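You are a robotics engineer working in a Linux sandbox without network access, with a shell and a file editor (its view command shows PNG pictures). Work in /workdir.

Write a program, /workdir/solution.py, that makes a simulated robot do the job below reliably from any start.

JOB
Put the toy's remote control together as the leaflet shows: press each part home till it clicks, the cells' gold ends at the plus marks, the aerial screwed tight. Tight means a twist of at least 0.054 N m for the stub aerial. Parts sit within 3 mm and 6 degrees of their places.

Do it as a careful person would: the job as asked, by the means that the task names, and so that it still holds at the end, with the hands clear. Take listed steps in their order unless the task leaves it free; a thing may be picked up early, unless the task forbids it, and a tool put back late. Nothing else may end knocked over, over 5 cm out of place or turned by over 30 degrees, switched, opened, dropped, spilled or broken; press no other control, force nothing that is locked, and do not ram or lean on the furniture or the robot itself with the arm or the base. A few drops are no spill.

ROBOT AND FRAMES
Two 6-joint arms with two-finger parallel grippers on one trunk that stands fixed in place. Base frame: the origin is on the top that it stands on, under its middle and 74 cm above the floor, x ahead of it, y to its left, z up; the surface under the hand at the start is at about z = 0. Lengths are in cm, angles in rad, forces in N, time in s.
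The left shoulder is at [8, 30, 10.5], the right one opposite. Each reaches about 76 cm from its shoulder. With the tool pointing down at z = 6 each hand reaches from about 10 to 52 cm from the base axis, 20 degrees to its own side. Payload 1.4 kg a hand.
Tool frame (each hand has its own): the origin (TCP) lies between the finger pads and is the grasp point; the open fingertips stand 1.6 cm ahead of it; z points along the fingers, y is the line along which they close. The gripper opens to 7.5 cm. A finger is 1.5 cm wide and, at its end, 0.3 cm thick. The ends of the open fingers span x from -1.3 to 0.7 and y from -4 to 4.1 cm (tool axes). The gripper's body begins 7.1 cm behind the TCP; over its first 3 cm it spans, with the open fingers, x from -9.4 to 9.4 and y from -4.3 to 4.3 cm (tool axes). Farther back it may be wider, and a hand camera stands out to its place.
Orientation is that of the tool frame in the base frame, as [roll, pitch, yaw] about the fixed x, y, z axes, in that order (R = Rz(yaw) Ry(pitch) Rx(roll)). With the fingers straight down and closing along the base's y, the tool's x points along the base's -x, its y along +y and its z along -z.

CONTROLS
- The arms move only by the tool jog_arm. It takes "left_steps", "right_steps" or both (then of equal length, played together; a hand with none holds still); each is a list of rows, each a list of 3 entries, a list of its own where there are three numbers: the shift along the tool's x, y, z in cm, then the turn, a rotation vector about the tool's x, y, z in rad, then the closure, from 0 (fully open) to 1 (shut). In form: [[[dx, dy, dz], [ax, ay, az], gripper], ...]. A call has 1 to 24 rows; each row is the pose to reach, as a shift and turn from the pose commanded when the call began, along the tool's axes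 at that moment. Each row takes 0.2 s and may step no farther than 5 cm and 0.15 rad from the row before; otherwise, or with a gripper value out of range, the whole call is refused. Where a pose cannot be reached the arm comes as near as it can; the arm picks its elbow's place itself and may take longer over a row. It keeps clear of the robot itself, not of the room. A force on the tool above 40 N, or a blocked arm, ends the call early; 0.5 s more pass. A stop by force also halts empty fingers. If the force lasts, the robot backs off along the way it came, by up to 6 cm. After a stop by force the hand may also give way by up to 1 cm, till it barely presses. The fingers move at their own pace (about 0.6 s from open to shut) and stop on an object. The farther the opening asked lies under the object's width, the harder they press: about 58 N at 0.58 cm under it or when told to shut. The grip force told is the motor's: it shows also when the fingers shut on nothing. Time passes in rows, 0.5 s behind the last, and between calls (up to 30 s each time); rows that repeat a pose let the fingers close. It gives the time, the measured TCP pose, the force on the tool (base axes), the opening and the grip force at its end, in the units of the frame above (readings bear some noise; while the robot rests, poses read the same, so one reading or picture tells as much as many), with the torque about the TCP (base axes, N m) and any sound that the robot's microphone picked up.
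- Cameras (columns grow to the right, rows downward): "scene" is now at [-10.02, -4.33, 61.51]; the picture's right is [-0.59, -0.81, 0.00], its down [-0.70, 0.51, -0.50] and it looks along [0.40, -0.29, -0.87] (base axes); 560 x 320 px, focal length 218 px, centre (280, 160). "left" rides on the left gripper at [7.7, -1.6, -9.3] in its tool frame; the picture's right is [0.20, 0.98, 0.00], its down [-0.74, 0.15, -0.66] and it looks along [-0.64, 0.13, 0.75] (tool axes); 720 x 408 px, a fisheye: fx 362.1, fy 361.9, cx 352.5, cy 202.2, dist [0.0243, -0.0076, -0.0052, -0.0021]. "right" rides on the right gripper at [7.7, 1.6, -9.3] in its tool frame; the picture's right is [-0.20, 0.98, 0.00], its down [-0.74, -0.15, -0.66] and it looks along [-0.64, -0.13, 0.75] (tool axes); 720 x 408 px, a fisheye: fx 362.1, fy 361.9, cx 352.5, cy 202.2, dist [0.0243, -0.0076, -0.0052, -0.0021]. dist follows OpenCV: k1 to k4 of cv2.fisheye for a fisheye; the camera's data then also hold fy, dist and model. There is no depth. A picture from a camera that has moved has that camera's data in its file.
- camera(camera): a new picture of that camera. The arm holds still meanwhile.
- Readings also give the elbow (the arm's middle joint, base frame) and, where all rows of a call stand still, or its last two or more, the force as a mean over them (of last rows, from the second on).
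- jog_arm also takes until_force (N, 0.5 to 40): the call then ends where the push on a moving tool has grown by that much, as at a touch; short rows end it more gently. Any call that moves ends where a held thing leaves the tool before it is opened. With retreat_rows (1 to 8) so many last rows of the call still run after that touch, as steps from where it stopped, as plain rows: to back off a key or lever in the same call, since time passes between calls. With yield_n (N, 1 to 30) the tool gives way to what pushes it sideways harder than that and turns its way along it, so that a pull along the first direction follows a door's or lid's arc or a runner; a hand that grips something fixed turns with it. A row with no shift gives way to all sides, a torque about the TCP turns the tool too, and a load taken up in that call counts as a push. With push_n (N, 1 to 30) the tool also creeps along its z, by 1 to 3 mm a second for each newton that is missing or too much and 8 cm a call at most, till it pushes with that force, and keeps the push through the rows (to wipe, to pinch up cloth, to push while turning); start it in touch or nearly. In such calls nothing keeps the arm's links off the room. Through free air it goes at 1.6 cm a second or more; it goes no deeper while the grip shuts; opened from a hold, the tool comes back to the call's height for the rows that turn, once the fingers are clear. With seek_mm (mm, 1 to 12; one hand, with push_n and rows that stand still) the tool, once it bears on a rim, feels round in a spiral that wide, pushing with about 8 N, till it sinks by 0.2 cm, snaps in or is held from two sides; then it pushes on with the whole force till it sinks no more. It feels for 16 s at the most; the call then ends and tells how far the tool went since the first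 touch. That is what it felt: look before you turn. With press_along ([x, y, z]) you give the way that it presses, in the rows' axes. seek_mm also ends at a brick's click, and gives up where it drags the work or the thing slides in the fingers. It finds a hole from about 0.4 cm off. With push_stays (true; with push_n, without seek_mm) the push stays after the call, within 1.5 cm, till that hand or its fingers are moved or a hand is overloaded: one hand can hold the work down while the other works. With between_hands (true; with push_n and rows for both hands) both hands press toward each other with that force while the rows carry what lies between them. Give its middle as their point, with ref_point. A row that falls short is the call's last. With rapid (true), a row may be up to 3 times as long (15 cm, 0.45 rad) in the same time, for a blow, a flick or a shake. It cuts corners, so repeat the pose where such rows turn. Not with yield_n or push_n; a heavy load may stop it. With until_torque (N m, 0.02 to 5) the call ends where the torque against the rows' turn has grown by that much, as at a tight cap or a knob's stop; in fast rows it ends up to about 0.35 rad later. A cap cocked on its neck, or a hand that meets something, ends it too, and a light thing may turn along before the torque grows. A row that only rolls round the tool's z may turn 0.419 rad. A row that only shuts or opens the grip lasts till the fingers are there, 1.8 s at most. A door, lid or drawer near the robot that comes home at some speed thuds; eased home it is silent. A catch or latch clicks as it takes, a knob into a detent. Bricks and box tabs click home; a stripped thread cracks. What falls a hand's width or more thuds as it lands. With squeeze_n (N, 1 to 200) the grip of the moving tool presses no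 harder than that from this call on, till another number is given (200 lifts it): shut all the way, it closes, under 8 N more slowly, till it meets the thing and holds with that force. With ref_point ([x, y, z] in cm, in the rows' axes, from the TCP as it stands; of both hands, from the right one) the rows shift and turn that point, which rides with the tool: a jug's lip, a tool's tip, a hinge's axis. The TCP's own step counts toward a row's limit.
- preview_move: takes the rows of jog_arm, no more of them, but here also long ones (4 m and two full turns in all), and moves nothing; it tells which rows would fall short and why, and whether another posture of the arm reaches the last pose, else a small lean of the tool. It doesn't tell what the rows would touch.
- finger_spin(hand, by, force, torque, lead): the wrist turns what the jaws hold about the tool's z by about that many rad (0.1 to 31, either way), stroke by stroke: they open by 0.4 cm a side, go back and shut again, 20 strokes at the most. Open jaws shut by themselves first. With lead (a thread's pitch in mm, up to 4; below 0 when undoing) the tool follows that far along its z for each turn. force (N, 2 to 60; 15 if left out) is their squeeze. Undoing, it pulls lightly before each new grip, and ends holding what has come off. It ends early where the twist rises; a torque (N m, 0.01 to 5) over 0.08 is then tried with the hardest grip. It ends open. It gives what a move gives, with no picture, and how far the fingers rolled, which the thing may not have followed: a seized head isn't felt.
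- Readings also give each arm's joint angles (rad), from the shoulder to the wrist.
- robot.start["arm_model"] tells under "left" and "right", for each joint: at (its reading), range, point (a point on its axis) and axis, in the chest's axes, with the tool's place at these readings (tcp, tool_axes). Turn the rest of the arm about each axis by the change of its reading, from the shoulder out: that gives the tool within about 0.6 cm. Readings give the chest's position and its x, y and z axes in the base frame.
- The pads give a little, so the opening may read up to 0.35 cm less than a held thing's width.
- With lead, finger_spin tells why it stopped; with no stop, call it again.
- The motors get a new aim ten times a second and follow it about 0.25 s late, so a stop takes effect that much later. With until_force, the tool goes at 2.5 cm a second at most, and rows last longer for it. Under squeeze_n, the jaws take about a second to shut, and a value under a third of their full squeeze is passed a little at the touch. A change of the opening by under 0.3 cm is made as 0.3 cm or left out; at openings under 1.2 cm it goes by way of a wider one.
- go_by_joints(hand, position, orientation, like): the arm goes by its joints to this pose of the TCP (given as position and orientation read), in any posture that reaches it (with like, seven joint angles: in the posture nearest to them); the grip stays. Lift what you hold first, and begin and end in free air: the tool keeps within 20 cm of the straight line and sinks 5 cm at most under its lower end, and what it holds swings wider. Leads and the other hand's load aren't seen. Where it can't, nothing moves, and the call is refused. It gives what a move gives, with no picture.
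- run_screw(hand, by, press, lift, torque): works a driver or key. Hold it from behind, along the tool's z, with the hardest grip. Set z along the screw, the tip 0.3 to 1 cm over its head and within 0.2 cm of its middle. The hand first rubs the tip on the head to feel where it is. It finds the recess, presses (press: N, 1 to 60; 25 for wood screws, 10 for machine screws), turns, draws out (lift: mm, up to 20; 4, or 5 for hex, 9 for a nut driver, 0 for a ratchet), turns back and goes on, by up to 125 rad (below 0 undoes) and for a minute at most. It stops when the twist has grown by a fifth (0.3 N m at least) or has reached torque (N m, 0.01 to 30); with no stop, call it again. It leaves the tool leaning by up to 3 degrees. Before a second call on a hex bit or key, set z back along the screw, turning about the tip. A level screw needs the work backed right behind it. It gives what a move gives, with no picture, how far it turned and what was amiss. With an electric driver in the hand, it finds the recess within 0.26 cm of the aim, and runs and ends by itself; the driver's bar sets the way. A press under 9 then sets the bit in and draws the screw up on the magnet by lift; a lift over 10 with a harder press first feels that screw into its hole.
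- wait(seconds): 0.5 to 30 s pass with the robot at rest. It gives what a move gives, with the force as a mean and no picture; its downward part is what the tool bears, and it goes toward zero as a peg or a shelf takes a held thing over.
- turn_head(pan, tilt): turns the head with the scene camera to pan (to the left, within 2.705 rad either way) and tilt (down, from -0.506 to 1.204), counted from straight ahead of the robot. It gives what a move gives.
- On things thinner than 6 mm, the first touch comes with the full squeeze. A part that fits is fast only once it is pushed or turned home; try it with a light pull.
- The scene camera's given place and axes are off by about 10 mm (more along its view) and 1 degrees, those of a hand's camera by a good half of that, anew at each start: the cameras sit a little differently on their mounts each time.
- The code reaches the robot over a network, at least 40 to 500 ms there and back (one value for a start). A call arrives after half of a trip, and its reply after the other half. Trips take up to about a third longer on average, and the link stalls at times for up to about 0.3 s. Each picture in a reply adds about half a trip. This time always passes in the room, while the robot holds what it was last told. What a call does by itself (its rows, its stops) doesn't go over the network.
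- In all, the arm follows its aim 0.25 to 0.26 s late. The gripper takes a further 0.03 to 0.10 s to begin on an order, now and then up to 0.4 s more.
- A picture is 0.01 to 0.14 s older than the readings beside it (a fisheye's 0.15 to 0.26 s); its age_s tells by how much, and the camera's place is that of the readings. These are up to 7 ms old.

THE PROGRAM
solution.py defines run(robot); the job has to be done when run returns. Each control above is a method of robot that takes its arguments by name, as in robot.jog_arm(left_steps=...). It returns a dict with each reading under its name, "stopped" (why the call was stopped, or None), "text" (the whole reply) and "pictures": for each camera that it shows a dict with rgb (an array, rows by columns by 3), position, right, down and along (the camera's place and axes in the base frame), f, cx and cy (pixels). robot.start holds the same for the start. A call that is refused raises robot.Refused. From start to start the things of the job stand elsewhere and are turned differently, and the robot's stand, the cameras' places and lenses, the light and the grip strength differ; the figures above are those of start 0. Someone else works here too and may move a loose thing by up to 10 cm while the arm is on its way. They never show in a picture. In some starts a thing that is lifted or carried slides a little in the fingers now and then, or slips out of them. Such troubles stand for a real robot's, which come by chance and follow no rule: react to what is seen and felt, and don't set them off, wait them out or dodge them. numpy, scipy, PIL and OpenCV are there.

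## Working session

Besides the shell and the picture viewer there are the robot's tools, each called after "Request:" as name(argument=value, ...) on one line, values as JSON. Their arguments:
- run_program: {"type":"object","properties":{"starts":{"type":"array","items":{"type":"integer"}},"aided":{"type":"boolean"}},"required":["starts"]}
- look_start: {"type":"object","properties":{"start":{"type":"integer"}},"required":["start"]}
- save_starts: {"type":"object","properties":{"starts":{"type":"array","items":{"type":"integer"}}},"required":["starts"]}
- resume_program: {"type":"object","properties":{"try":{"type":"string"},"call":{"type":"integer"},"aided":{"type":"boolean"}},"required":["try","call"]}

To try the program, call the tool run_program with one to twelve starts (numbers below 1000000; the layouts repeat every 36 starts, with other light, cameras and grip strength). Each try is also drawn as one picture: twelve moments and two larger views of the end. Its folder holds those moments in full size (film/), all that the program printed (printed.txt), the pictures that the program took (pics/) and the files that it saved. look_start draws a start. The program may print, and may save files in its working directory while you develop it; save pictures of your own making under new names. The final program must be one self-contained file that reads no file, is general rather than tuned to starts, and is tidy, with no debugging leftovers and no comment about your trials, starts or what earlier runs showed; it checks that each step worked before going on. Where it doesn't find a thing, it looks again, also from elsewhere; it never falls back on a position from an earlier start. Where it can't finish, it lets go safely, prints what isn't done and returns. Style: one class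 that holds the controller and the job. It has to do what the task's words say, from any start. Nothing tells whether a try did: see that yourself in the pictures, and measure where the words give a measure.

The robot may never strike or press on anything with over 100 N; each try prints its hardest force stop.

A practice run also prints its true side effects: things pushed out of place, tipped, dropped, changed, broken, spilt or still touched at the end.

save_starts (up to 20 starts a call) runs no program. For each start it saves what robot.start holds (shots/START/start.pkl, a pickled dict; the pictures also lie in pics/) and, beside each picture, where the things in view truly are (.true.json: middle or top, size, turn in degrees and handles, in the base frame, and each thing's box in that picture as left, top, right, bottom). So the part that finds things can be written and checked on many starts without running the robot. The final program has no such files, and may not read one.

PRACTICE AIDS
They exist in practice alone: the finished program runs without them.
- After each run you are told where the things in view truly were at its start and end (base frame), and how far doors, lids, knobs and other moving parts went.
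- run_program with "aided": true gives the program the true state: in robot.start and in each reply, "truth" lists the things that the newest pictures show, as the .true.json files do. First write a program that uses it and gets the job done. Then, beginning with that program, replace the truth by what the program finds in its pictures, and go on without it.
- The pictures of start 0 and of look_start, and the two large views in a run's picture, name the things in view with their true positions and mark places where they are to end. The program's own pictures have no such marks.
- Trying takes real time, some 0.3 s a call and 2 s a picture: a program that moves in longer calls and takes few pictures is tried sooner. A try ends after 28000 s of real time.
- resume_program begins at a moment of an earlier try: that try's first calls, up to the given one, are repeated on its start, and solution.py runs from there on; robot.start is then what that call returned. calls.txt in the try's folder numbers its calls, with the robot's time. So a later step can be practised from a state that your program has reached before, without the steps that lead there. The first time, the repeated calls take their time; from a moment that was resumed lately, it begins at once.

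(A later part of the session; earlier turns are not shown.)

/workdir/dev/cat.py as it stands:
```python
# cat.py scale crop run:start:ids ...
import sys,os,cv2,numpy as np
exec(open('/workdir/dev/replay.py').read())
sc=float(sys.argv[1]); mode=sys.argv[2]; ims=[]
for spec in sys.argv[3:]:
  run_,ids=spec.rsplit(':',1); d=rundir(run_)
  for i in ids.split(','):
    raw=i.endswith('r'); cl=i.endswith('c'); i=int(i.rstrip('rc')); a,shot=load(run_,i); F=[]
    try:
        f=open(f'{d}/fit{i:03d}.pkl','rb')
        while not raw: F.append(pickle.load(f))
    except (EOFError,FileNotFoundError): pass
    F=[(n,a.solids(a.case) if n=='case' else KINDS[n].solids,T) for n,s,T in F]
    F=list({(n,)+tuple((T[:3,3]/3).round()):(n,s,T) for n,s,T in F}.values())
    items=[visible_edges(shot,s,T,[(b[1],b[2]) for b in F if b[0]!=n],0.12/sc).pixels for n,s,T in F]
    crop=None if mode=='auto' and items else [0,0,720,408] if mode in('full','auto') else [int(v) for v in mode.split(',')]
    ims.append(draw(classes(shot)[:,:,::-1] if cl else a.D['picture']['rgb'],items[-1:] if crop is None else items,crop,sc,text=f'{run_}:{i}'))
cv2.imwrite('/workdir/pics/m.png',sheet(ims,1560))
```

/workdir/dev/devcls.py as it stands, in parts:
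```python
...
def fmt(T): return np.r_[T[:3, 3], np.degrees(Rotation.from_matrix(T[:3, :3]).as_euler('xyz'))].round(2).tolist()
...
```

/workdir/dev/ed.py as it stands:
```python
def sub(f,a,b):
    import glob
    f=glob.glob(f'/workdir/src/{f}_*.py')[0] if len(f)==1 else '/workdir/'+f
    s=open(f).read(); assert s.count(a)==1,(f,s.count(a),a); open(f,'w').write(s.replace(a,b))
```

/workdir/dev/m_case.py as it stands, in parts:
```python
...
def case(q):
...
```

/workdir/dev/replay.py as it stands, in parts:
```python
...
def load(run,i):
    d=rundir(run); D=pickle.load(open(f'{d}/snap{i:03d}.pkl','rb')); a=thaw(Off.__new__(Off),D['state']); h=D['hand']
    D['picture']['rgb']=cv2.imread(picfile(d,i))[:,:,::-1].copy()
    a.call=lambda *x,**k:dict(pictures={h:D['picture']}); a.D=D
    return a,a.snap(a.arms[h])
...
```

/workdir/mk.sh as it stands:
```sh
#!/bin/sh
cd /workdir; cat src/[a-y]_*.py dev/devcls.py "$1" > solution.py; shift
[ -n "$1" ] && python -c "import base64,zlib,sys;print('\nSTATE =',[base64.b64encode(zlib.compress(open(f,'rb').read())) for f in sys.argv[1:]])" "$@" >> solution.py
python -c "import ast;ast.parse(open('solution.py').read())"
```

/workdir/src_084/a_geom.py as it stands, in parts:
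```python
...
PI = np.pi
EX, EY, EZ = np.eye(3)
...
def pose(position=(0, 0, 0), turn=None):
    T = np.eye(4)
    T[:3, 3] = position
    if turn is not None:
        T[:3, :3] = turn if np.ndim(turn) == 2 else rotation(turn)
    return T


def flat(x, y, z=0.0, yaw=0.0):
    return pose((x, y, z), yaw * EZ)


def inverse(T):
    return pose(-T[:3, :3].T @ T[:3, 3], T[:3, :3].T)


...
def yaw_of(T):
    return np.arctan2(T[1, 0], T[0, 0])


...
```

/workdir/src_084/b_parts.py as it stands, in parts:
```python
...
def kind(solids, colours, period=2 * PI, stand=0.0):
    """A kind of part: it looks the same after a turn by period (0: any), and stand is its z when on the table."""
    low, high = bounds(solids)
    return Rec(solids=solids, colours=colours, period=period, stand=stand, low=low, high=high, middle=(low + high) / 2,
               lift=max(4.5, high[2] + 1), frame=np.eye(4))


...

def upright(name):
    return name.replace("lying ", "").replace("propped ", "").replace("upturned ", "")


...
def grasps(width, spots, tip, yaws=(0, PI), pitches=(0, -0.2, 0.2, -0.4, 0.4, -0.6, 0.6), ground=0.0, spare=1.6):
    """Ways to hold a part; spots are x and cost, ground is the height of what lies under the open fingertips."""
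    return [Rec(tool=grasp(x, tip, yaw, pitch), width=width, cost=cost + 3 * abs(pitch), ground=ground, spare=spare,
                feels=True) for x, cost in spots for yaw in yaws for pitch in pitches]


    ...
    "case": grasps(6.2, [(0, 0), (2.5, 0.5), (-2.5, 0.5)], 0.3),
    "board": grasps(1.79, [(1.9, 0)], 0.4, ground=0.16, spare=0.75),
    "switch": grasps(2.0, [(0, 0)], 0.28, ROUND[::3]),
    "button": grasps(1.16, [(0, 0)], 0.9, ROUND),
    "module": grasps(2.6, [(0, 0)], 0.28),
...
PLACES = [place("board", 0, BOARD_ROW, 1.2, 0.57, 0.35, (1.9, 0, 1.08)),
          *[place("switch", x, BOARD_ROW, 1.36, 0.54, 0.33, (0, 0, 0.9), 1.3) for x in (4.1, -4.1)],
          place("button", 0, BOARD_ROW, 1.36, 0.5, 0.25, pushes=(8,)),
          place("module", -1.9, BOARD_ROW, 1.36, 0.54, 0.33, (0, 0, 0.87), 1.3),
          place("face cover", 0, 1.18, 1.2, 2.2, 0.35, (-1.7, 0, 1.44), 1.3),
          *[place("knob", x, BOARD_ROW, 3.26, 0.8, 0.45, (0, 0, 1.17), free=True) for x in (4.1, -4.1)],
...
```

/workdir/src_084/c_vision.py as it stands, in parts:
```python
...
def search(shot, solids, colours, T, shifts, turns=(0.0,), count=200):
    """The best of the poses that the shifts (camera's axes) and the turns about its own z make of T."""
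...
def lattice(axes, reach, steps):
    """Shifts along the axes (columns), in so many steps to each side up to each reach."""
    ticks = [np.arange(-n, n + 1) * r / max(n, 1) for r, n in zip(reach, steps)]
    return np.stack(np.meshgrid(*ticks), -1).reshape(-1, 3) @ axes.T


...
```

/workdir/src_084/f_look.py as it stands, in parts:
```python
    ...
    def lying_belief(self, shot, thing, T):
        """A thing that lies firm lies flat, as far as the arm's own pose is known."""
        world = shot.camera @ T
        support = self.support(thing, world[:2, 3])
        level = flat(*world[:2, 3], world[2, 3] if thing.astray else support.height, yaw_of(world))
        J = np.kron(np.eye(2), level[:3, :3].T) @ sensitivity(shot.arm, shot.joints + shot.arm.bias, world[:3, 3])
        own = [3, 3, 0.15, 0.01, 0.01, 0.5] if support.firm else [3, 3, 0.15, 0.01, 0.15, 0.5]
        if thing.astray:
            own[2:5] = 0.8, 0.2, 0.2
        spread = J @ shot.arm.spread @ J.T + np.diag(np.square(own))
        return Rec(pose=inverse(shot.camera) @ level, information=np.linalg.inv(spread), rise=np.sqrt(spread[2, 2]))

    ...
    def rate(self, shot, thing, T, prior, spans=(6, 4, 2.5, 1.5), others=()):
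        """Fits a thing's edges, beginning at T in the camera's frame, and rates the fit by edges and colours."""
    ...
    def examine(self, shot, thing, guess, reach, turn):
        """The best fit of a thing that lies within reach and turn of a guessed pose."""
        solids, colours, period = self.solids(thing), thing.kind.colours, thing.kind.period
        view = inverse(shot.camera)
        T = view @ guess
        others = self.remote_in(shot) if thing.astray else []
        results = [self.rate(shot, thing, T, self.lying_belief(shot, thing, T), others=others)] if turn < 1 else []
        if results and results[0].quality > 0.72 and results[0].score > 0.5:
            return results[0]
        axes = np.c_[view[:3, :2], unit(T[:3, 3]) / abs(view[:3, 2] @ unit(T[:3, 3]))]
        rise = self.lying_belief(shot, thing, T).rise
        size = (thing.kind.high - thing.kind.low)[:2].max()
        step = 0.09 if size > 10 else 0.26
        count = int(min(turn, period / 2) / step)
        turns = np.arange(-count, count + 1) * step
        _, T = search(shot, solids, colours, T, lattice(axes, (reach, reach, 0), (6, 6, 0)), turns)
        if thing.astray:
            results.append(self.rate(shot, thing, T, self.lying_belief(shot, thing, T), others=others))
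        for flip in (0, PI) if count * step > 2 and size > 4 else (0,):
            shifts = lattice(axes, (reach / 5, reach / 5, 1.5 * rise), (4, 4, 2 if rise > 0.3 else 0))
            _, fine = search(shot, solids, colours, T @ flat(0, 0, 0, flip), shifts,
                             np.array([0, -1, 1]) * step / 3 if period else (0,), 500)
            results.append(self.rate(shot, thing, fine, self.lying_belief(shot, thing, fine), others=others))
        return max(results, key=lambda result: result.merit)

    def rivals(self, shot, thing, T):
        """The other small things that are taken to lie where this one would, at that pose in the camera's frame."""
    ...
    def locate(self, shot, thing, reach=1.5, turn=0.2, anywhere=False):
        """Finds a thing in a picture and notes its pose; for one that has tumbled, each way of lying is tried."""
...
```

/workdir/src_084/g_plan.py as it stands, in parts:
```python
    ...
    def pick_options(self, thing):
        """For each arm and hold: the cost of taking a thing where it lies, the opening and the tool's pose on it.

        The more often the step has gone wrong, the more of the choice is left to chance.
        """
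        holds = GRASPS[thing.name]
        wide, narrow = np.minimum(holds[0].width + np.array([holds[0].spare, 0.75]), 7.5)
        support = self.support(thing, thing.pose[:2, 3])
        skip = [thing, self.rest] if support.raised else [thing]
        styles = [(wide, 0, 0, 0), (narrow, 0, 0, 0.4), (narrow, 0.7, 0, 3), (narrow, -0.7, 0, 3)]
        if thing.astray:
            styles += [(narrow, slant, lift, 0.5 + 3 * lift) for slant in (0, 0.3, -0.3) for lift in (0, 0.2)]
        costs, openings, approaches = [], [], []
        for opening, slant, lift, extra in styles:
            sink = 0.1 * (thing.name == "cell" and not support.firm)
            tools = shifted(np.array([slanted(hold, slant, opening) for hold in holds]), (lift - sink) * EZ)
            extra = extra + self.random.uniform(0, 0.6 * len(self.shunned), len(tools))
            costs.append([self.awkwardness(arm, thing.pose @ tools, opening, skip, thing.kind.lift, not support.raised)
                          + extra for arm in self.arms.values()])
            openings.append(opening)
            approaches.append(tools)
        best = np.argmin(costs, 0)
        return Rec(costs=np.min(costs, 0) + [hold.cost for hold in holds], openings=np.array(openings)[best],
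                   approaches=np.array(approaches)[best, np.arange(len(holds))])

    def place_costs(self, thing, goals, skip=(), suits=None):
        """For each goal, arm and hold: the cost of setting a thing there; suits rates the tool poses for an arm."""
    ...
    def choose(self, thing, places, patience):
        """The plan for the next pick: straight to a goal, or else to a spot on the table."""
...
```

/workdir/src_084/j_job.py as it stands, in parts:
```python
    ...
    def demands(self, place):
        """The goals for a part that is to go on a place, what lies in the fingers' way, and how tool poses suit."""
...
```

```bash
cd /workdir && cat dev/replay.py dev/ed.py; sed -n 1,200p dev/devcls.py | head -150; grep -n "SLIP" -A25 runs/084_start243/log.txt | cut -c1-170 | head -60
```

```text
exec(open('/workdir/dev/lib.py').read())
for _f in [''.join(open(f).read() for f in sorted(glob.glob('/workdir/src/[e-y]_*.py')))]: exec(compile(_f,'cls','exec'))
exec(open('/workdir/dev/devcls.py').read().replace("open('log.txt', 'w')","sys.stdout").split('class Dev')[0])
class Off(Assembler):
    def trace(s,*a): pass
    def get(s,n,k=0): return [t for t in s.things if t.name==n][k]
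def rundir(run):
    r,s=str(run).split(':'); return f'/workdir/runs/{int(r):03d}_start{s}'
def snaps(d): return sorted(int(os.path.basename(f)[4:-4]) for f in glob.glob(d+'/snap*.pkl'))
def picfile(d,i):
    P=sorted((int(os.path.basename(f).split('_')[0]),f) for f in glob.glob(d+'/pics/*.png') if 'scene' not in f); S=snaps(d)
    C=[int(l.split()[0]) for l in open(d+'/calls.txt') if l.split()[-1]=='camera']
    if set(S)<=set(C): return sorted((int(os.path.basename(f).split('_')[0]),f) for f in glob.glob(d+'/pics/*.png'))[C.index(i)-len(C)][1]
    return P[S.index(i)-len(S)][1]
def load(run,i):
    d=rundir(run); D=pickle.load(open(f'{d}/snap{i:03d}.pkl','rb')); a=thaw(Off.__new__(Off),D['state']); h=D['hand']
    D['picture']['rgb']=cv2.imread(picfile(d,i))[:,:,::-1].copy()
    a.call=lambda *x,**k:dict(pictures={h:D['picture']}); a.D=D
    return a,a.snap(a.arms[h])
def state(run,k): return thaw(Off.__new__(Off),pickle.load(open(f'{rundir(run)}/state{k}.pkl','rb')))
def layout(s):
    f='/workdir/dev/layouts.json'
    if os.path.exists(f): return json.load(open(f))[s%36]
    seen={}
    for c in ['scene','right','left']:
        for t in json.load(open(f'/workdir/shots/{s%36}/pics/000_{c}.true.json'))['things']: seen[(t['name'],tuple(t['centre']))]=t
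    return list(seen.values())
def world(s):
    st=pickle.load(open(f'/workdir/shots/{s}/start.pkl','rb')); a=Off(Rec(start=st)); a.call=lambda *x,**k:dict(pictures=st['pictures'])
    for arm in a.arms.values(): arm.caution=0
    for t in sorted(layout(s),key=lambda t:'rest' not in t['name']):
        th=[k for k in a.things if k.name==TN.get(t['name']) and k.pose is None]
        if th: th=th[0]; th.pose=flat(*t['centre'][:2],t['centre'][2] if th.name=='cell' else a.support(th,t['centre'][:2]).height,np.radians(t['yaw'])); th.truth=t; th.trust=1.3
    a.things=[t for t in a.things if t.pose is not None]
    a.shots=a.photograph_room()[:1]; a.calibrate_head(a.shots); a.map_room(a.shots)
    return a
def truth_rel(self, name):
    c = [t for t in self.truth if t['name'] == 'remote control case']
    if not c: return None
    C = inverse(flat(*c[0]['centre'][:2], 0, np.radians(c[0]['yaw'])))
    out = [(carry(C, t['centre']).round(2).tolist(), t['foot_top_z'], round(float(wrap(t['yaw'] - c[0]['yaw'], 360))), t['tilt']) for t in self.truth if TN.get(t['name'], '').endswith(upright(name))]
    return [o for o in out if np.linalg.norm(o[0][:2]) < 8]
def sub(f,a,b):
    import glob
    f=glob.glob(f'/workdir/src/{f}_*.py')[0] if len(f)==1 else '/workdir/'+f
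    s=open(f).read(); assert s.count(a)==1,(f,s.count(a),a); open(f,'w').write(s.replace(a,b))


import pickle, time, traceback, os
np.set_printoptions(suppress=True, linewidth=200, precision=2)
TN = {'remote control case': 'case', 'parts rest': 'rest', 'circuit board': 'board', 'lever switch': 'lying switch', 'horn button': 'button', 'radio module': 'module',
      'face cover': 'face cover', 'lever knob': 'knob', 'stub aerial': 'aerial', 'battery cell': 'cell', 'battery cover': 'battery cover'}
LOG = open('log.txt', 'w')
def log(*a):
    print(*a, file=LOG); LOG.flush()
def fmt(T): return np.r_[T[:3, 3], np.degrees(Rotation.from_matrix(T[:3, :3]).as_euler('xyz'))].round(2).tolist()
def tw(o): return f'{o[:3].round(2).tolist()} {np.degrees(o[3:]).round(1).tolist()}'
def freeze(d):
    idx = lambda x, L: None if x is None else [t is x for t in L].index(True)
    ts = [Rec(**dict(vars(t), kind=None, place=idx(t.place, PLACES))) for t in d.things]
    arms = {h: Rec(**dict(vars(a), held=idx(a.held, d.things))) for h, a in d.arms.items()}
    st = {k: v for k, v in vars(d).items() if k not in ('robot', 'things', 'case', 'rest', 'face', 'arms', 'picture', 'reading', 'shots', 'dropped')}
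    st.update(things=ts, arms=arms, busy=d.busy.hand, reading={k: v for k, v in d.reading.items() if k not in ('pictures', 'arm_model')})
    return st
def thaw(d, st):
    vars(d).update(st)
    for t in d.things: t.kind = KINDS[t.name]; t.place = None if t.place is None else PLACES[t.place]
    for a in d.arms.values(): a.held = None if a.held is None else d.things[a.held]
    d.case, d.rest, d.face = d.things[:3]; d.busy = d.arms[vars(d).get('busy', 'right')]; vars(d).setdefault('shunned', []); vars(d).setdefault('thread', None); vars(d).setdefault('station', d.case.pose)
    for t in d.things:
        for k, v in dict(handled=t.place is not None, tumbled=False, astray=False, pushes=0).items(): vars(t).setdefault(k, v)
    for a in d.arms.values(): vars(a).setdefault('span', d.opening(a) if a.held else 0); vars(a).setdefault('trail', [])
    for a in d.arms.values():
        if 'shift' not in vars(a):
            a.shift = np.zeros(3); e = np.diag(np.r_[OFFSETS, .15, .15, .2]); e[6:, :6] = -jacobian(a, a.home, a.tool[:3, 3])[:3] * OFFSETS; a.prior = e @ e.T; a.spread = np.diag(np.r_[np.zeros(6), [.01] * 3]) + np.pad(a.spread, (0, 3)); d.old = True
    if 'fences' not in vars(d):
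        d.fences = [(flat(*arm.points[0, :2]), (-3.3, -10, 0), (3.3, 10, 6.4)) for arm in d.arms.values()] + [(T, np.add(low, 0.8), np.subtract(high, 0.8)) for T, low, high in d.stand[:2]]
    return d
class Enough(Exception): pass
class Dev(Assembler):
    resumed = False; limit = 1900; calls = 0; dropped = None; truth = []; pressing = False; pressed = -9; step = 0; skipping = 0; stop_after = 99
    def call(self, control, **a):
        if self.calls > self.limit: raise Enough()
        try: r = super().call(control, **a)
        finally: self.calls += 1
        if control == 'camera':
            self.picture = r['pictures'][a['camera']]; self.truth = r.get('truth', [])
            if self.dropped is not None and self.dropped.pose is not None:
                c = [t for t in self.truth if TN.get(t['name'], '#').endswith(upright(self.dropped.name)) and np.linalg.norm(self.dropped.pose[:2, 3] - t['centre'][:2]) < 12]
                if c: log('   LANDED', [(t['centre'], t['foot_top_z'], t['yaw'], t['tilt']) for t in c]); self.dropped = None
        else:
            extra = [l for l in r['text'].split('\n') if not l.startswith(('t:', 'stops so far', 'left_', 'right_', 'chest', 'head', 'left joints', 'right joints'))]
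            if extra or r['stopped']: log('   !!', f'c{self.calls}', r['stopped'], extra)
        return r
    def grip(self, arm, force):
        super().grip(arm, force); r = self.reading; self.gripped = r['t']; log('   grip', f'c{self.calls}', self.opening(arm), r[arm.hand + '_gripper_force'], r[arm.hand + '_ft_force']); return r
    def snap(self, arm):
        shot = super().snap(arm); shot.n = self.calls
        pickle.dump(dict(picture=dict(self.picture, rgb=None), hand=arm.hand,  state=freeze(self)), open(f'snap{self.calls:03d}.pkl', 'wb'))
        return shot
    def terr(self, thing):
        c = [t for t in self.truth if TN.get(t['name'], '#').endswith(upright(thing.name))]
        if not c: return ''
        mid = carry(thing.pose, (thing.kind.high + thing.kind.low) / 2)
        t = min(c, key=lambda t: np.linalg.norm(mid[:2] - t['centre'][:2])); e = mid[:2] - t['centre'][:2]
        return f'e{np.linalg.norm(e):.1f}' + (' WRONG' if np.linalg.norm(e) > 3 and thing.name not in LARGE or np.linalg.norm(e) > 5 else '')
    def locate(self, shot, thing, *a, **k):
        t0 = time.process_time(); r = super().locate(shot, thing, *a, **k)
        if r is not None or thing.pose is not None:
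            log(f' loc {shot.n} {shot.arm.hand[0]} {thing.name}', None if r is None else f'q{r.quality:.2f} s{r.score:.2f} n{r.count} {fmt(thing.pose)} {self.terr(thing)}', f'{time.process_time() - t0:.1f}s')
        if r is not None: pickle.dump((thing.name, [t.name for t in self.things if t.fast] if thing is self.case else None, r.pose), open(f'fit{shot.n:03d}.pkl', 'ab'))
        return r
    def measure_held(self, shot, *a, **k):
        r = super().measure_held(shot, *a, **k); p = shot.arm.held
        log(f' held {shot.n} {p.name} {a} q{r.quality:.2f} s{r.score:.2f} n{r.count} d', tw(np.kron(np.eye(2), p.in_tool[:3, :3]) @ offset(p.in_tool, shot.arm.mount @ r.pose)), 'open', self.opening(shot.arm))
        pickle.dump((p.name, None, r.pose), open(f'fit{shot.n:03d}.pkl', 'ab'))
        return r
    def sticks(self, arm):
        r = super().sticks(arm); log('   sticks', r, self.truth_rel(arm.held.name)); return r
    def sits(self, part, seat):
        r = super().sits(part, seat); log('   sits', r, self.truth_rel(part.name)); return r
    def truth_rel(self, name):
        c = [t for t in self.truth if t['name'] == 'remote control case']
        if not c: return None
        C = inverse(flat(*c[0]['centre'][:2], 0, np.radians(c[0]['yaw'])))
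        out = [(carry(C, t['centre']).round(2).tolist(), t['foot_top_z'], round(float(wrap(t['yaw'] - c[0]['yaw'], 360))), t['tilt']) for t in self.truth if TN.get(t['name'], '').endswith(upright(name))]
        return [o for o in out if np.linalg.norm(o[0][:2]) < 8]
    def get(self, name, k=0): return [t for t in self.things if t.name == name][k]
    def trace(self, what, value):
        log('  ', what, f'c{self.calls}', tw(value) if isinstance(value, np.ndarray) and value.shape == (6,) else str(value).replace('np.float64', '').replace('array', ''))
        if what == 'TROUBLE' and 'slipped' in str(value):
            arm = [a for a in self.arms.values() if a.held][0]; self.dropped = arm.held; log('   SLIP', arm.held.name, fmt(self.tool(arm) @ arm.held.in_tool), 'since grip', round(self.reading['t'] - self.gripped, 1))
        if what == 'TROUBLE' and len(self.shunned) >= 7: raise Enough()
        if what == 'TROUBLE':
            log('      at', ' < '.join(f'{f.name}:{f.lineno}' for f in traceback.extract_tb(value.__traceback__)[::-1] if f.name not in ('attempt',)))
    def tune(self, arm):
        super().tune(arm); log('   bias', f'c{self.calls}', np.degrees(arm.bias).round(1), arm.shift.round(1), np.degrees(np.sqrt(np.diag(arm.spread)[:6])).round(2))
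    def state(self, arm, tag):
        r = self.reading; h = arm.hand
        rel = inverse(self.case.pose) @ self.tool(arm) @ arm.held.in_tool if arm.held else inverse(self.case.pose) @ self.tool(arm) @ pose((0, 0, TIP))
        log('  ', tag, f'c{self.calls}', *np.round(fmt(rel), 2), 'F', *r[h + '_ft_force'], 'o', r[h + '_opening'])
    def compare(self, arm, seat, *a):
        m = super().compare(arm, seat, *a)
        if self.pressed == self.calls - 1: self.state(arm, 'TAP'); log('      truth', self.truth_rel(arm.held.name))
        return m
    def shove(self, *a):
        super().shove(*a); self.call('camera', camera=self.busy.hand); log('   shoved', f'c{self.calls}', self.busy.hand, self.truth_rel('battery cover'))
    def regrip(self, arm):
        super().regrip(arm); log('   regrip', self.truth_rel('aerial'), fmt(self.case.pose))
    def checkpoint(self):
        pickle.dump(freeze(self), open(f'state{self.calls}.pkl', 'wb'))
    def touch(self, arm, *a, **k):
        r = super().touch(arm, *a, **k); self.pressed = self.calls; self.state(arm, f'touch'); return r
    def press(self, arm, *a, **k):
        self.pressing = True
        try: return super().press(arm, *a, **k)
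        finally: self.pressing = False; self.pressed = self.calls
    def jog(self, arm, *a, **k):
        r = super().jog(arm, *a, **k)
        if self.pressing: self.state(arm, 'press')
        return r
    def attempt(self, step, *a):
        if step.__name__ == 'press_again':
            if self.step > self.stop_after or self.resumed: return
            if self.latched != a[1]: log('   AGAIN', self.latched, a[1], f'c{self.calls}')
            return super().attempt(step, *a)
        if self.skipping: self.skipping -= 1; return
        self.resumed = False
        if self.step > self.stop_after: return
        self.checkpoint(); c, t0 = self.calls, time.process_time(); name = a[0].name if a and hasattr(a[0], 'name') else step.__name__
        log('STEP', self.step, name, 'CHECKPOINT', self.calls)
        super().attempt(step, *a); self.step += 1
        log('DONE', name, f'calls {self.calls - c} cpu {time.process_time() - t0:.0f} t {self.reading["t"]:.0f}', self.truth_rel(name) if a and hasattr(a[0], 'name') else '')
        if self.step > 10: log('   ALSO', self.truth_rel('face cover'), self.truth_rel('knob'), [(t['foot_top_z'], t['tilt']) for t in self.truth if t['name'] == 'remote control case'])
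STATE = None
def make(robot):
    if STATE is None: return Dev(robot)
    import base64, zlib
    key = lambda s: sum(np.abs(np.subtract(s['reading'][h + '_position'], robot.start[h + '_position'])).sum() for h in HANDS) if 'left_position' in robot.start else abs(s['reading']['t'] - robot.start.get('t', 0))
    d = thaw(Dev.__new__(Dev), min([pickle.loads(zlib.decompress(base64.b64decode(s))) for s in STATE], key=key)); d.robot = robot; d.skipping = d.step; d.resumed = True; vars(d).setdefault('latched', sum(t.fast and t.place.spot is not None for t in d.things))
    return d
def run(robot, stop_after=99):
    d = make(robot); d.stop_after = stop_after
    try: d.work()
    except Enough: log('ENOUGH'); print('ENOUGH')
    except Exception: log(traceback.format_exc()); print('CRASH')
    log('END', d.calls)
109:   SLIP board [20.31, -8.84, 3.04, 0.15, -0.44, -179.9] since grip 20.3
110-      at jog:1044 < jog:2629 < stroke:1818 < tap:1852 < insert:1871 < bring:2339 < fit_part:2417
111-   LANDED [([20.3, -9.7, 1.8], [0.3, 3.3], -180.0, 60)]
112- loc 137 r case q0.76 s0.17 n968 [20.24, -7.88, 0.03, -0.1, -0.21, -179.63] e0.2 1.2s
113- loc 139 r case q0.76 s0.58 n665 [20.27, -7.92, 0.02, -0.25, -0.09, -179.87] e0.2 0.2s
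114- loc 139 r board None 2.8s
115- loc 141 r case q0.74 s0.69 n457 [20.49, -8.08, 0.03, 0.43, -0.23, -179.75] e0.3 0.3s
116- loc 141 r board q0.53 s0.43 n245 [20.47, -9.64, 1.76, -15.76, -0.06, -179.92] e0.2 3.0s
117- loc 144 l case q0.88 s0.71 n891 [20.23, -8.1, 0.18, 0.02, -0.44, -179.81] e0.3 0.2s
118- loc 144 l board None 2.2s
119- loc 147 r case q0.84 s0.60 n610 [20.18, -7.98, 0.01, 0.35, -0.29, -179.7] e0.3 0.2s
120- loc 147 r board None 2.6s
121- loc 149 r case q0.70 s0.68 n397 [20.37, -8.0, 0.02, 0.01, -0.13, -179.84] e0.2 0.3s
122- loc 149 r board None 2.9s
123- loc 151 r case q0.67 s0.24 n700 [20.36, -8.1, -0.09, 0.28, 0.14, -179.98] e0.3 0.3s
124- loc 151 r rest q0.96 s0.70 n152 [25.95, 11.38, -0.12, 0.69, -0.03, 88.82] e0.4 0.2s
125- loc 151 r case q0.67 s0.24 n700 [20.36, -8.08, -0.08, 0.19, 0.17, -179.97] e0.3 0.3s
126- loc 153 l case q0.70 s0.58 n561 [20.37, -8.28, 0.14, 0.12, -0.19, -179.84] e0.5 0.3s
127- loc 153 l rest q0.97 s0.90 n322 [25.66, 11.55, 0.2, -0.93, -0.08, 88.66] e0.4 0.1s
128- loc 153 l case q0.70 s0.58 n553 [20.36, -8.25, 0.12, 0.13, -0.26, -179.83] e0.4 0.3s
129- loc 155 r case q0.62 s0.15 n487 [20.23, -8.06, -0.14, 0.37, -0.37, -179.93] e0.3 0.3s
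130- loc 155 r battery cover q0.97 s0.88 n257 [26.87, -22.37, -0.28, -0.64, 0.22, 20.55] e0.4 0.1s
131- loc 155 r case q0.63 s0.15 n488 [20.22, -8.05, -0.11, 0.31, -0.38, -179.94] e0.3 0.3s
132- loc 157 l battery cover q0.94 s0.86 n112 [27.05, -22.69, -0.17, -0.3, 0.26, 21.31] e0.7 0.1s
133- loc 157 l case q0.88 s0.52 n40 [20.34, -8.06, 0.0, -0.02, 0.06, -179.53] e0.3 0.1s
134- loc 159 r case q0.65 s0.33 n443 [20.22, -7.95, -0.05, -0.29, -0.77, -179.0] e0.2 0.3s
```

```bash
cd /workdir && export OMP_NUM_THREADS=1 && python - <<'E'
exec(open('dev/ed.py').read())
sub('f','''        """A thing that lies firm lies flat, as far as the arm's own pose is known."""
        world = shot.camera @ T
        support = self.support(thing, world[:2, 3])
        level = flat(*world[:2, 3], world[2, 3] if thing.astray else support.height, yaw_of(world))
''','''        """A thing that lies firm lies flat, as far as the arm's own pose is known. A long one astray may lean."""
        world = shot.camera @ T
        support = self.support(thing, world[:2, 3])
        level = flat(*world[:2, 3], world[2, 3] if thing.astray else support.height, yaw_of(world))
        if may_lean(thing):
            level = level @ pose(turn=np.arctan2(world[2, 1], world[2, 2]) * EX)
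''')
sub('f','''        for flip in (0, PI) if count * step > 2 and size > 4 else (0,):
            shifts = lattice(axes, (reach / 5, reach / 5, 1.5 * rise), (4, 4, 2 if rise > 0.3 else 0))
            _, fine = search(shot, solids, colours, T @ flat(0, 0, 0, flip), shifts,
                             np.array([0, -1, 1]) * step / 3 if period else (0,), 500)
            results.append(self.rate(shot, thing, fine, self.lying_belief(shot, thing, fine), others=others))
''','''        shifts = lattice(axes, (reach / 5, reach / 5, 1.5 * rise), (4, 4, 2 if rise > 0.3 else 0))
        for flip in (0, PI) if count * step > 2 and size > 4 else (0,):
            for roll in (0, 0.45, -0.45, 0.9, -0.9) if may_lean(thing) and thing.tumbled else (0,):
                _, fine = search(shot, solids, colours, T @ flat(0, 0, 0, flip) @ pose(turn=roll * EX), shifts,
                                 np.array([0, -1, 1]) * step / 3 if period else (0,), 500)
                results.append(self.rate(shot, thing, fine, self.lying_belief(shot, thing, fine), others=others))
''')
sub('b','''def upright(name):''','''def may_lean(thing):
    return thing.astray and thing.kind.high[0] > 5


def upright(name):''')
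E
cat > /tmp/t1.py <<'E'
exec(open('/workdir/dev/replay.py').read())
import time
for i in (139,141,144,147,149,159,164,172):
    a,shot=load('84:243',i); b=[t for t in a.things if t.name=='board'][0]
    if b.pose is None: b.pose=None
    b.tumbled=True
    t0=time.time(); r=a.locate(shot,b,3.0,0.3,anywhere=True)
    print(i,shot.arm.hand,None if r is None else (round(r.quality,2),round(r.score,2),r.count,round(r.trust,2),b.astray,fmt(inverse(a.case.pose)@b.pose)),round(time.time()-t0,1))
E
python /tmp/t1.py
```

```text
139 right (np.float64(0.78), np.float64(0.43), np.int64(420), np.float64(1.17), True, [0.03, 1.43, 1.52, -57.78, 0.07, 0.03]) 3.6
141 right (np.float64(0.77), np.float64(0.63), np.int64(346), np.float64(1.34), True, [0.05, 1.54, 1.65, -57.15, -1.08, 0.55]) 3.4
144 left None 4.1
147 right (np.float64(0.5), np.float64(0.48), np.int64(154), np.float64(0.89), True, [-0.47, 1.08, 0.57, 72.92, -4.79, 179.93]) 5.4
149 right (np.float64(0.83), np.float64(0.53), np.int64(454), np.float64(1.32), True, [0.09, 1.56, 1.63, -56.46, -0.56, 0.17]) 3.9
159 right (np.float64(0.72), np.float64(0.67), np.int64(71), np.float64(1.16), True, [0.04, 1.36, 1.16, -39.09, 3.37, -2.78]) 2.5
164 right (np.float64(0.83), np.float64(0.55), np.int64(330), np.float64(1.32), True, [0.06, 1.54, 1.59, -55.45, -0.48, 0.82]) 3.5
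172 right (np.float64(0.82), np.float64(0.54), np.int64(444), np.float64(1.32), True, [0.09, 1.56, 1.64, -56.64, -0.56, 0.34]) 3.6
```

```bash
cd /workdir && export OMP_NUM_THREADS=1 && python - <<'E'
exec(open('dev/ed.py').read())
sub('b','''    "board": grasps(1.79, [(1.9, 0)], 0.4, ground=0.16, spare=0.75),
''','''    "board": grasps(1.79, [(1.9, 0)], 0.4, ground=0.16, spare=0.75)
    + grasps(1.62, [(1.85, 4)], 0.35, (PI / 2, -PI / 2), ground=0.16),
''')
sub('g','''        return Rec(costs=np.min(costs, 0) + [hold.cost for hold in holds], openings=np.array(openings)[best],
                   approaches=np.array(approaches)[best, np.arange(len(holds))])''',
'''        return Rec(costs=np.min(costs, 0) + [hold.cost for hold in holds],
                   openings=np.array(openings)[best] + [hold.width - holds[0].width for hold in holds],
                   approaches=np.array(approaches)[best, np.arange(len(holds))])''')
E
cat > /tmp/t2.py <<'E'
exec(open('/workdir/dev/replay.py').read())
import time
a,shot=load('84:243',141); b=[t for t in a.things if t.name=='board'][0]
b.tumbled=True; a.locate(shot,b,3.0,0.3,anywhere=True); b.tumbled=False
p=a.pick_options(b); print(p.costs.round(1)); print(p.openings.round(2))
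d=a.demands(PLACES[0]); places=a.place_costs(b,d.goals,d.skip,d.suits)
a.allowed=lambda *x:True
plan=a.choose(b,places,2.5); print(plan.pick,plan.cost,plan.spot is not None and fmt(plan.spot),fmt(b.pose@plan.approach))
E
python /tmp/t2.py; sed -n 130,142p runs/084_start243/calls.txt; cat dev/stop12.py dev/none.py; grep -n "STEP" runs/084_start243/log.txt
```

```text
[[ inf  inf  inf  inf  inf  inf  inf  inf  inf  inf  inf  inf  inf  inf  inf  inf  inf  inf  inf  inf  inf  inf  inf  inf  inf  inf  inf  inf]
 [ inf  inf 11.6  inf  inf  inf  inf  4.3  5.7  6.8  6.8  inf  9.3  inf  inf  9.5  inf  6.5  inf  7.1  inf  inf  inf  5.8  inf  5.5  inf  5.8]]
[[2.54 2.54 2.54 2.54 2.54 2.54 2.54 2.54 2.54 2.54 2.54 2.54 2.54 2.54 2.37 2.37 2.37 2.37 2.37 2.37 2.37 2.37 2.37 2.37 2.37 2.37 2.37 2.37]
 [2.54 2.54 2.54 2.54 2.54 2.54 2.54 2.54 2.54 2.54 2.54 2.54 2.54 2.54 2.37 2.37 2.37 2.37 2.37 2.37 2.37 2.37 2.37 2.37 2.37 2.37 2.37 2.37]]
(np.int64(1), np.int64(7)) 5.103118241636769 [38.0, 0.0, 0.0, 0.0, 0.0, -150.0] [18.66, -11.21, 3.29, 139.06, -1.31, -179.21]
130 252.7 s camera
131 256.2 s jog_arm
132 256.5 s camera
133 258.2 s jog_arm
134 259.4 s jog_arm
135 261.4 s jog_arm
136 264.3 s jog_arm
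137 264.6 s camera
138 267.1 s jog_arm
139 267.4 s camera
140 273.0 s jog_arm
141 273.3 s camera
142 281.1 s jog_arm
_run = run
def run(robot): _run(robot, 12)

1:STEP 0 calibrate_camera CHECKPOINT 0
3:STEP 1 calibrate_camera CHECKPOINT 1
5:STEP 2 survey CHECKPOINT 2
27:STEP 3 take_stock CHECKPOINT 44
72:STEP 4 settle_case CHECKPOINT 72
85:STEP 5 board CHECKPOINT 103
```

```bash
cd /workdir && python -c "
import pickle
pickle.dump(pickle.load(open('runs/084_start243/snap137.pkl','rb'))['state'],open('/tmp/s243.pkl','wb'))" && printf '_run = run\ndef run(robot): _run(robot, 6)\n' > dev/stop6.py && ./mk.sh dev/stop6.py /tmp/s243.pkl
```

```text
(no output)
```

Request:
resume_program(try="084_start243", call=137, aided=true)

```text
start 243: the program ran to its end; ended at 504 s after 152 calls; force stops 0; side effects: none; picture: runs/086_start243/film.png
truly, at the start (base frame, cm): remote control case middle [14.6, -8.0, 1.7], turned -157.0 degrees; horn button middle [26.0, -13.7, 0.9], turned 99.0 degrees; battery cell middle [10.5, 17.9, 0.7], turned 33.0 degrees; battery cell middle [21.8, 30.2, 0.7], turned 51.0 degrees; circuit board middle [29.2, 12.7, 2.0], turned -91.0 degrees; radio module middle [13.5, -20.3, 0.5], turned 125.0 degrees; face cover middle [15.8, -45.3, 0.7], turned -133.0 degrees; lever knob middle [31.6, -14.2, 0.6], turned 55.0 degrees; lever knob middle [23.6, -29.7, 0.6], turned -165.0 degrees; stub aerial middle [22.8, 6.1, 4.2], turned -91.0 degrees; battery cover middle [26.9, -22.0, 0.6], turned -159.0 degrees; parts rest middle [26.0, 11.8, 0.8], turned -91.0 degrees; remote control leaflet middle [56.1, -0.4, 13.3], turned -90.0 degrees; core pin holder middle [26.0, 66.5, 1.0], turned -90.0 degrees
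truly, at the end (base frame, cm): remote control case middle [20.5, -8.0, 1.7], turned 178.0 degrees; horn button middle [26.0, -13.7, 0.9], turned 99.0 degrees; battery cell middle [10.5, 17.9, 0.7], turned 33.0 degrees; battery cell middle [21.8, 30.2, 0.7], turned 51.0 degrees; circuit board middle [20.5, -9.2, 1.7], turned 178.0 degrees; lever switch middle [16.4, -9.0, 2.7], turned 179.0 degrees; lever switch middle [18.9, -34.6, 1.0], turned -163.0 degrees; radio module middle [13.5, -20.3, 0.5], turned 125.0 degrees; face cover middle [15.8, -45.3, 0.7], turned -133.0 degrees; lever knob middle [31.6, -14.2, 0.6], turned 55.0 degrees; lever knob middle [23.6, -29.7, 0.6], turned -165.0 degrees; stub aerial middle [22.8, 6.1, 4.2], turned -91.0 degrees; battery cover middle [26.9, -22.0, 0.6], turned -159.0 degrees; parts rest middle [26.0, 11.8, 0.8], turned -91.0 degrees; remote control leaflet middle [56.1, -0.4, 13.3], turned -90.0 degrees
```

```bash
cd /workdir && cut -c1-170 runs/086_start243/log.txt | head -50
```

```text
STEP 5 board CHECKPOINT 137
 loc 139 r board None 0.7s
 loc 141 r case q0.74 s0.66 n454 [20.5, -8.09, 0.03, 0.28, -0.15, -179.76] e0.3 0.2s
 loc 141 r board q0.76 s0.55 n349 [20.46, -9.61, 1.66, -57.23, -1.21, -179.18] e0.4 3.3s
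   plan c141 ('board', 'right', (4.824648921522826), (0.0), ([38.,  0.]))
 loc 144 r case q0.70 s0.62 n958 [20.39, -7.84, 0.02, -0.6, -0.35, -179.96] e0.1 0.3s
 loc 144 r board q0.84 s0.50 n406 [20.3, -9.33, 1.64, -58.93, -0.28, -179.87] e0.1 0.5s
 loc 147 r case q0.71 s0.68 n888 [20.37, -7.75, 0.02, -0.41, -0.38, -179.5] e0.1 0.3s
 loc 147 r board q0.75 s0.52 n434 [20.3, -9.24, 1.53, -58.7, -0.35, -179.82] e0.0 0.3s
   grip c153 1.68 56.1 [0.4, -0.8, 4.3]
   hold c153 [0.05, 0.03, -0.23] [-15.5, -0.1, -0.1]
   pull c157 ((1.32), [(0.14), (0.69)])
   sticks False [([0.1, 1.5, 3.1], [1.6, 4.6], 1, 45)]
   touch c162 -17.75 -7.66 0.3 0.44 -0.38 89.57 F 0.5 2.2 4.9 o 1.68
 loc 167 r board q0.95 s0.76 n498 [38.0, 0.11, -0.03, 0.32, 0.34, -89.76] e0.2 0.1s
   plan c167 ('board', 'right', (0.1501332803941644), (0.0), None)
 loc 170 r board q0.93 s0.77 n553 [38.01, 0.09, -0.07, -0.17, 0.02, -89.47] e0.2 0.1s
 loc 175 r board q0.88 s0.57 n545 [37.92, 0.21, 0.03, -0.43, 0.2, -89.36] e0.2 0.1s
   touch c180 -17.8 -6.15 0.2 -179.53 0.37 90.2 F 1.0 0.8 5.1 o 2.58
   floor c180 -0.057387414655063335
   grip c186 1.71 55.9 [0.7, 1.4, 0.8]
   hold c186 [-0.23, 0.18, 0.14] [0.5, 0.6, 0.3]
 loc 189 r case q0.82 s0.50 n892 [20.16, -7.87, 0.15, 0.09, -0.43, 179.98] e0.2 0.2s
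 held 189 board () q0.84 s0.48 n388 d [0.06, -0.03, -0.01] [0.6, 0.0, 0.4] open 1.71
 held 189 board (True,) q0.83 s0.48 n383 d [0.07, -0.03, -0.01] [1.0, 0.0, 0.4] open 1.71
   miss c189 [-0.15, -0.15, 0.11] [0.5, -0.0, 0.2]
 loc 192 r case q0.76 s0.53 n862 [20.24, -7.89, 0.12, 0.6, -0.15, 179.93] e0.2 0.1s
 held 192 board () q0.78 s0.46 n364 d [0.01, 0.0, -0.0] [-0.2, 0.1, 0.1] open 1.71
   miss c192 [0.16, 0.09, -0.1] [-0.7, -0.2, 0.1]
 loc 194 r case q0.80 s0.55 n898 [20.26, -7.87, 0.08, 0.52, -0.61, 179.85] e0.1 0.1s
 held 194 board () q0.74 s0.48 n355 d [0.0, 0.0, -0.01] [-0.0, -0.1, -0.1] open 1.71
   miss c194 [-0.03, 0.02, 0.07] [-0.2, 0.4, 0.0]
   touch c197 0.06 1.28 1.72 0.0 0.23 -0.04 F 0.8 0.5 4.9 o 1.71
 loc 198 r case q0.76 s0.58 n907 [20.27, -7.85, 0.06, -0.23, -0.46, 179.91] e0.1 0.1s
 held 198 board () q0.78 s0.47 n358 d [0.0, -0.0, -0.01] [0.2, -0.1, -0.0] open 1.71
   miss c198 [0.07, 0.13, 0.56] [0.9, 0.2, -0.1]
   TAP c198 0.07 1.28 1.76 0.92 0.16 -0.09 F 0.8 0.5 4.9 o 1.71
      truth [([0.1, 1.2, 2.3], [1.8, 2.9], 0, 1)]
   touch c200 -0.05 1.11 1.25 -0.01 0.05 -0.09 F 0.1 -0.8 5.1 o 1.71
 loc 201 r case q0.76 s0.64 n945 [20.31, -7.83, 0.03, -0.07, -0.64, 179.91] e0.1 0.1s
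 held 201 board () q0.76 s0.50 n343 d [0.0, -0.0, -0.02] [-0.1, -0.2, -0.0] open 1.71
   miss c201 [-0.01, -0.01, 0.09] [-0.3, 0.4, -0.1]
   TAP c201 -0.01 1.14 1.29 -0.26 0.39 -0.09 F 0.1 -0.8 5.1 o 1.71
      truth [([0.0, 1.1, 1.9], [1.3, 2.4], 0, 0)]
   press c202 -0.08 1.2 1.26 -0.21 0.57 -0.09 F -1.3 0.4 10.3 o 1.71
   press c203 -0.04 1.17 1.3 -0.54 0.26 -0.09 F -0.3 0.0 4.4 o 1.71
   press c204 -0.08 1.19 1.23 -0.21 0.51 0.02 F -0.7 -0.8 13.8 o 1.71
   !! c205 None ['heard: snap']
   press c205 -0.06 1.25 1.08 -0.03 0.46 0.02 F -0.5 -1.0 19.8 o 1.71
   press c206 -0.0 1.17 1.18 -0.31 0.27 0.02 F 0.4 -1.1 3.1 o 1.71
```

```bash
cd /workdir && printf '_run = run\nfor _h in GRASPS["board"][14:]: _h.cost -= 2.5\ndef run(robot): _run(robot, 5)\n' > dev/x.py && ./mk.sh dev/x.py /tmp/s243.pkl
```

```text
(no output)
```

Request:
resume_program(try="084_start243", call=137, aided=true)

```text
start 243: the program ran to its end; ended at 698 s after 165 calls; force stops 0; side effects: none; picture: runs/087_start243/film.png
truly, at the start (base frame, cm): remote control case middle [14.6, -8.0, 1.7], turned -157.0 degrees; horn button middle [26.0, -13.7, 0.9], turned 99.0 degrees; battery cell middle [10.5, 17.9, 0.7], turned 33.0 degrees; battery cell middle [21.8, 30.2, 0.7], turned 51.0 degrees; circuit board middle [29.2, 12.7, 2.0], turned -91.0 degrees; radio module middle [13.5, -20.3, 0.5], turned 125.0 degrees; face cover middle [15.8, -45.3, 0.7], turned -133.0 degrees; lever knob middle [31.6, -14.2, 0.6], turned 55.0 degrees; lever knob middle [23.6, -29.7, 0.6], turned -165.0 degrees; stub aerial middle [22.8, 6.1, 4.2], turned -91.0 degrees; battery cover middle [26.9, -22.0, 0.6], turned -159.0 degrees; parts rest middle [26.0, 11.8, 0.8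], turned -91.0 degrees; remote control leaflet middle [56.1, -0.4, 13.3], turned -90.0 degrees; core pin holder middle [26.0, 66.5, 1.0], turned -90.0 degrees
truly, at the end (base frame, cm): remote control case middle [20.4, -8.0, 1.7], turned -179.0 degrees; horn button middle [26.0, -13.7, 0.9], turned 99.0 degrees; battery cell middle [10.5, 17.9, 0.7], turned 33.0 degrees; battery cell middle [21.8, 30.2, 0.7], turned 51.0 degrees; circuit board middle [20.4, -9.1, 1.7], turned -179.0 degrees; lever switch middle [27.3, 0.4, 1.0], turned 164.0 degrees; lever switch middle [18.9, -34.6, 1.0], turned -163.0 degrees; radio module middle [13.5, -20.3, 0.5], turned 125.0 degrees; face cover middle [15.8, -45.3, 0.7], turned -133.0 degrees; lever knob middle [31.6, -14.2, 0.6], turned 55.0 degrees; lever knob middle [23.6, -29.7, 0.6], turned -165.0 degrees; stub aerial middle [22.8, 6.1, 4.2], turned -91.0 degrees; battery cover middle [26.9, -22.0, 0.6], turned -159.0 degrees; parts rest middle [26.0, 11.8, 0.8], turned -91.0 degrees; remote control leaflet middle [56.1, -0.4, 13.3], turned -90.0 degrees
```

```bash
cd /workdir && cut -c1-170 runs/087_start243/log.txt | head -24; tail -3 runs/087_start243/log.txt
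```

```text
STEP 5 board CHECKPOINT 137
 loc 139 r board None 0.8s
 loc 141 r case q0.76 s0.67 n463 [20.44, -8.08, 0.01, 0.49, -0.19, -179.77] e0.3 0.2s
 loc 141 r board q0.78 s0.62 n359 [20.4, -9.58, 1.61, -56.6, -0.79, -179.33] e0.3 3.7s
   plan c141 ('board', 'right', (3.463380474375993), (0.0), ([38.,  0.]))
 loc 144 r case q0.71 s0.78 n228 [20.36, -7.82, 0.08, -0.36, 0.03, 179.68] e0.0 0.2s
 loc 144 r board q0.90 s0.75 n476 [20.34, -9.38, 1.61, -58.61, -0.6, -179.71] e0.2 0.3s
 loc 146 r case q0.84 s0.74 n317 [20.41, -7.8, 0.05, -0.27, -0.33, 179.95] e0.0 0.1s
 loc 146 r board q0.88 s0.69 n497 [20.37, -9.36, 1.54, -58.34, -0.53, -179.8] e0.1 0.2s
   grip c150 1.48 55.5 [0.3, 0.3, -0.1]
   hold c150 [-0.07, -0.09, 0.05] [0.0, 0.3, -0.0]
   pull c153 ((1.27), [(0.08), (0.87)])
   sticks False [([0.0, 2.1, 3.0], [1.5, 4.4], 0, 49)]
   touch c157 -17.64 -7.88 0.28 0.21 0.46 30.22 F 0.6 1.6 3.4 o 1.48
 loc 162 r board None 1.3s
 loc 164 r case q0.75 s0.77 n918 [20.35, -8.12, 0.01, -0.04, -0.22, 179.87] e0.3 0.2s
 loc 164 r board None 5.2s
 loc 167 l case q0.79 s0.82 n388 [20.14, -7.95, 0.09, -0.17, -0.21, 179.82] e0.2 0.1s
 loc 167 l board None 3.2s
 loc 170 r case q0.89 s0.72 n340 [20.09, -7.92, -0.11, -0.15, 0.38, -179.61] e0.2 0.2s
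 loc 170 r board None 8.3s
 loc 172 r case None 0.1s
 loc 172 r board None 8.8s
 loc 174 r case q0.49 s0.53 n568 [20.31, -7.98, -0.09, -0.36, -0.16, -180.0] e0.2 0.2s
 loc 300 r case q0.84 s0.69 n1525 [20.19, -7.99, 0.1, -0.39, -0.37, -179.11] e0.2 0.3s
DONE board calls 163 cpu 155 t 694 [([0.02, 1.1, 1.7], [1.2, 2.3], 0, 0)]
END 302
```

```bash
cd /workdir && export OMP_NUM_THREADS=1 && cut -c1-150 runs/087_start243/log.txt | grep -v "loc.* \(case\|rest\|battery\|face\)" | sed -n 12,50p; python dev/cat.py 0.72 full 87:243:146,153,162,164,167,170
```

```text
 loc 162 r board None 1.3s
 loc 164 r board None 5.2s
 loc 167 l board None 3.2s
 loc 170 r board None 8.3s
 loc 172 r board None 8.8s
   !! c252 None ['heard: thud']
 loc 253 r board q0.76 s0.54 n183 [23.52, -63.39, -0.13, -0.07, 0.01, 112.05] e0.2 2.4s
 loc 255 r board q0.79 s0.62 n373 [23.92, -63.8, -0.0, 0.4, 0.36, 112.36] e0.4 5.2s
   plan c255 ('board', 'right', (1.2000000000000002), (0.0), None)
 loc 258 r board q0.78 s0.60 n443 [24.03, -63.78, 0.03, 1.11, 0.2, 112.58] e0.4 0.2s
 loc 263 r board q0.71 s0.56 n448 [23.87, -63.85, 0.05, 1.13, -0.02, 112.2] e0.4 0.3s
   touch c266 -2.9 54.27 0.72 -179.17 23.45 -67.76 F -0.3 0.5 3.8 o 2.7
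   floor c266 0.03705444069247635
   grip c271 1.68 55.6 [0.3, 2.0, 0.5]
   hold c271 [0.11, 0.06, 0.04] [0.3, -0.3, 0.0]
 held 275 board () q0.64 s0.68 n303 d [-0.01, 0.0, -0.01] [0.6, 0.0, -0.6] open 1.68
 held 275 board (True,) q0.68 s0.69 n318 d [-0.02, -0.01, 0.02] [1.2, 0.0, -0.9] open 1.68
   miss c275 [-0.51, 0.42, -0.76] [1.3, 0.5, 0.1]
 held 277 board () q0.71 s0.71 n333 d [0.02, 0.0, -0.02] [0.2, 0.1, 0.0] open 1.68
   miss c277 [0.13, 0.16, 0.15] [0.3, 0.1, 0.1]
 held 279 board () q0.70 s0.68 n317 d [0.01, -0.01, -0.01] [0.1, 0.1, -0.1] open 1.68
   miss c279 [0.08, -0.27, 0.07] [0.1, -0.2, 0.2]
 held 281 board () q0.68 s0.71 n302 d [0.0, 0.01, 0.0] [-0.2, -0.0, 0.2] open 1.68
   miss c281 [0.18, 0.08, -0.08] [-0.3, -0.2, 0.1]
 held 283 board () q0.66 s0.68 n308 d [-0.0, -0.0, -0.0] [-0.0, -0.0, 0.0] open 1.68
   miss c283 [-0.05, -0.01, 0.17] [-0.5, 0.1, 0.1]
   touch c285 0.02 1.26 1.75 0.24 -0.07 -0.1 F 0.4 -0.6 4.0 o 1.68
 held 286 board () q0.62 s0.70 n281 d [-0.03, 0.01, 0.03] [-0.3, -0.2, 0.2] open 1.68
   miss c286 [-0.03, 0.13, 0.56] [-0.1, 0.1, -0.3]
   TAP c286 -0.03 1.28 1.76 -0.05 0.13 -0.25 F 0.4 -0.6 4.0 o 1.68
      truth [([0.0, 1.3, 2.3], [1.8, 2.9], 0, 0)]
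   touch c288 -0.05 0.97 1.75 -0.05 0.13 -0.25 F -0.3 -0.8 4.0 o 1.68
 held 289 board () q0.64 s0.68 n293 d [0.04, -0.01, -0.06] [0.4, 0.4, -0.2] open 1.68
   miss c289 [-0.04, -0.12, 0.59] [0.4, -0.3, -0.2]
   TAP c289 -0.04 1.03 1.79 0.43 -0.28 -0.18 F -0.3 -0.8 4.0 o 1.68
      truth [([-0.1, 1.1, 2.3], [1.8, 2.9], 0, 0)]
   touch c291 -0.11 1.28 1.32 -0.16 -0.02 -0.03 F -1.5 0.8 4.5 o 1.68
 held 292 board () q0.66 s0.69 n293 d [0.01, -0.0, -0.01] [0.1, 0.1, 0.1] open 1.68
   miss c292 [0.06, 0.02, 0.12] [0.1, -0.1, -0.1]
```

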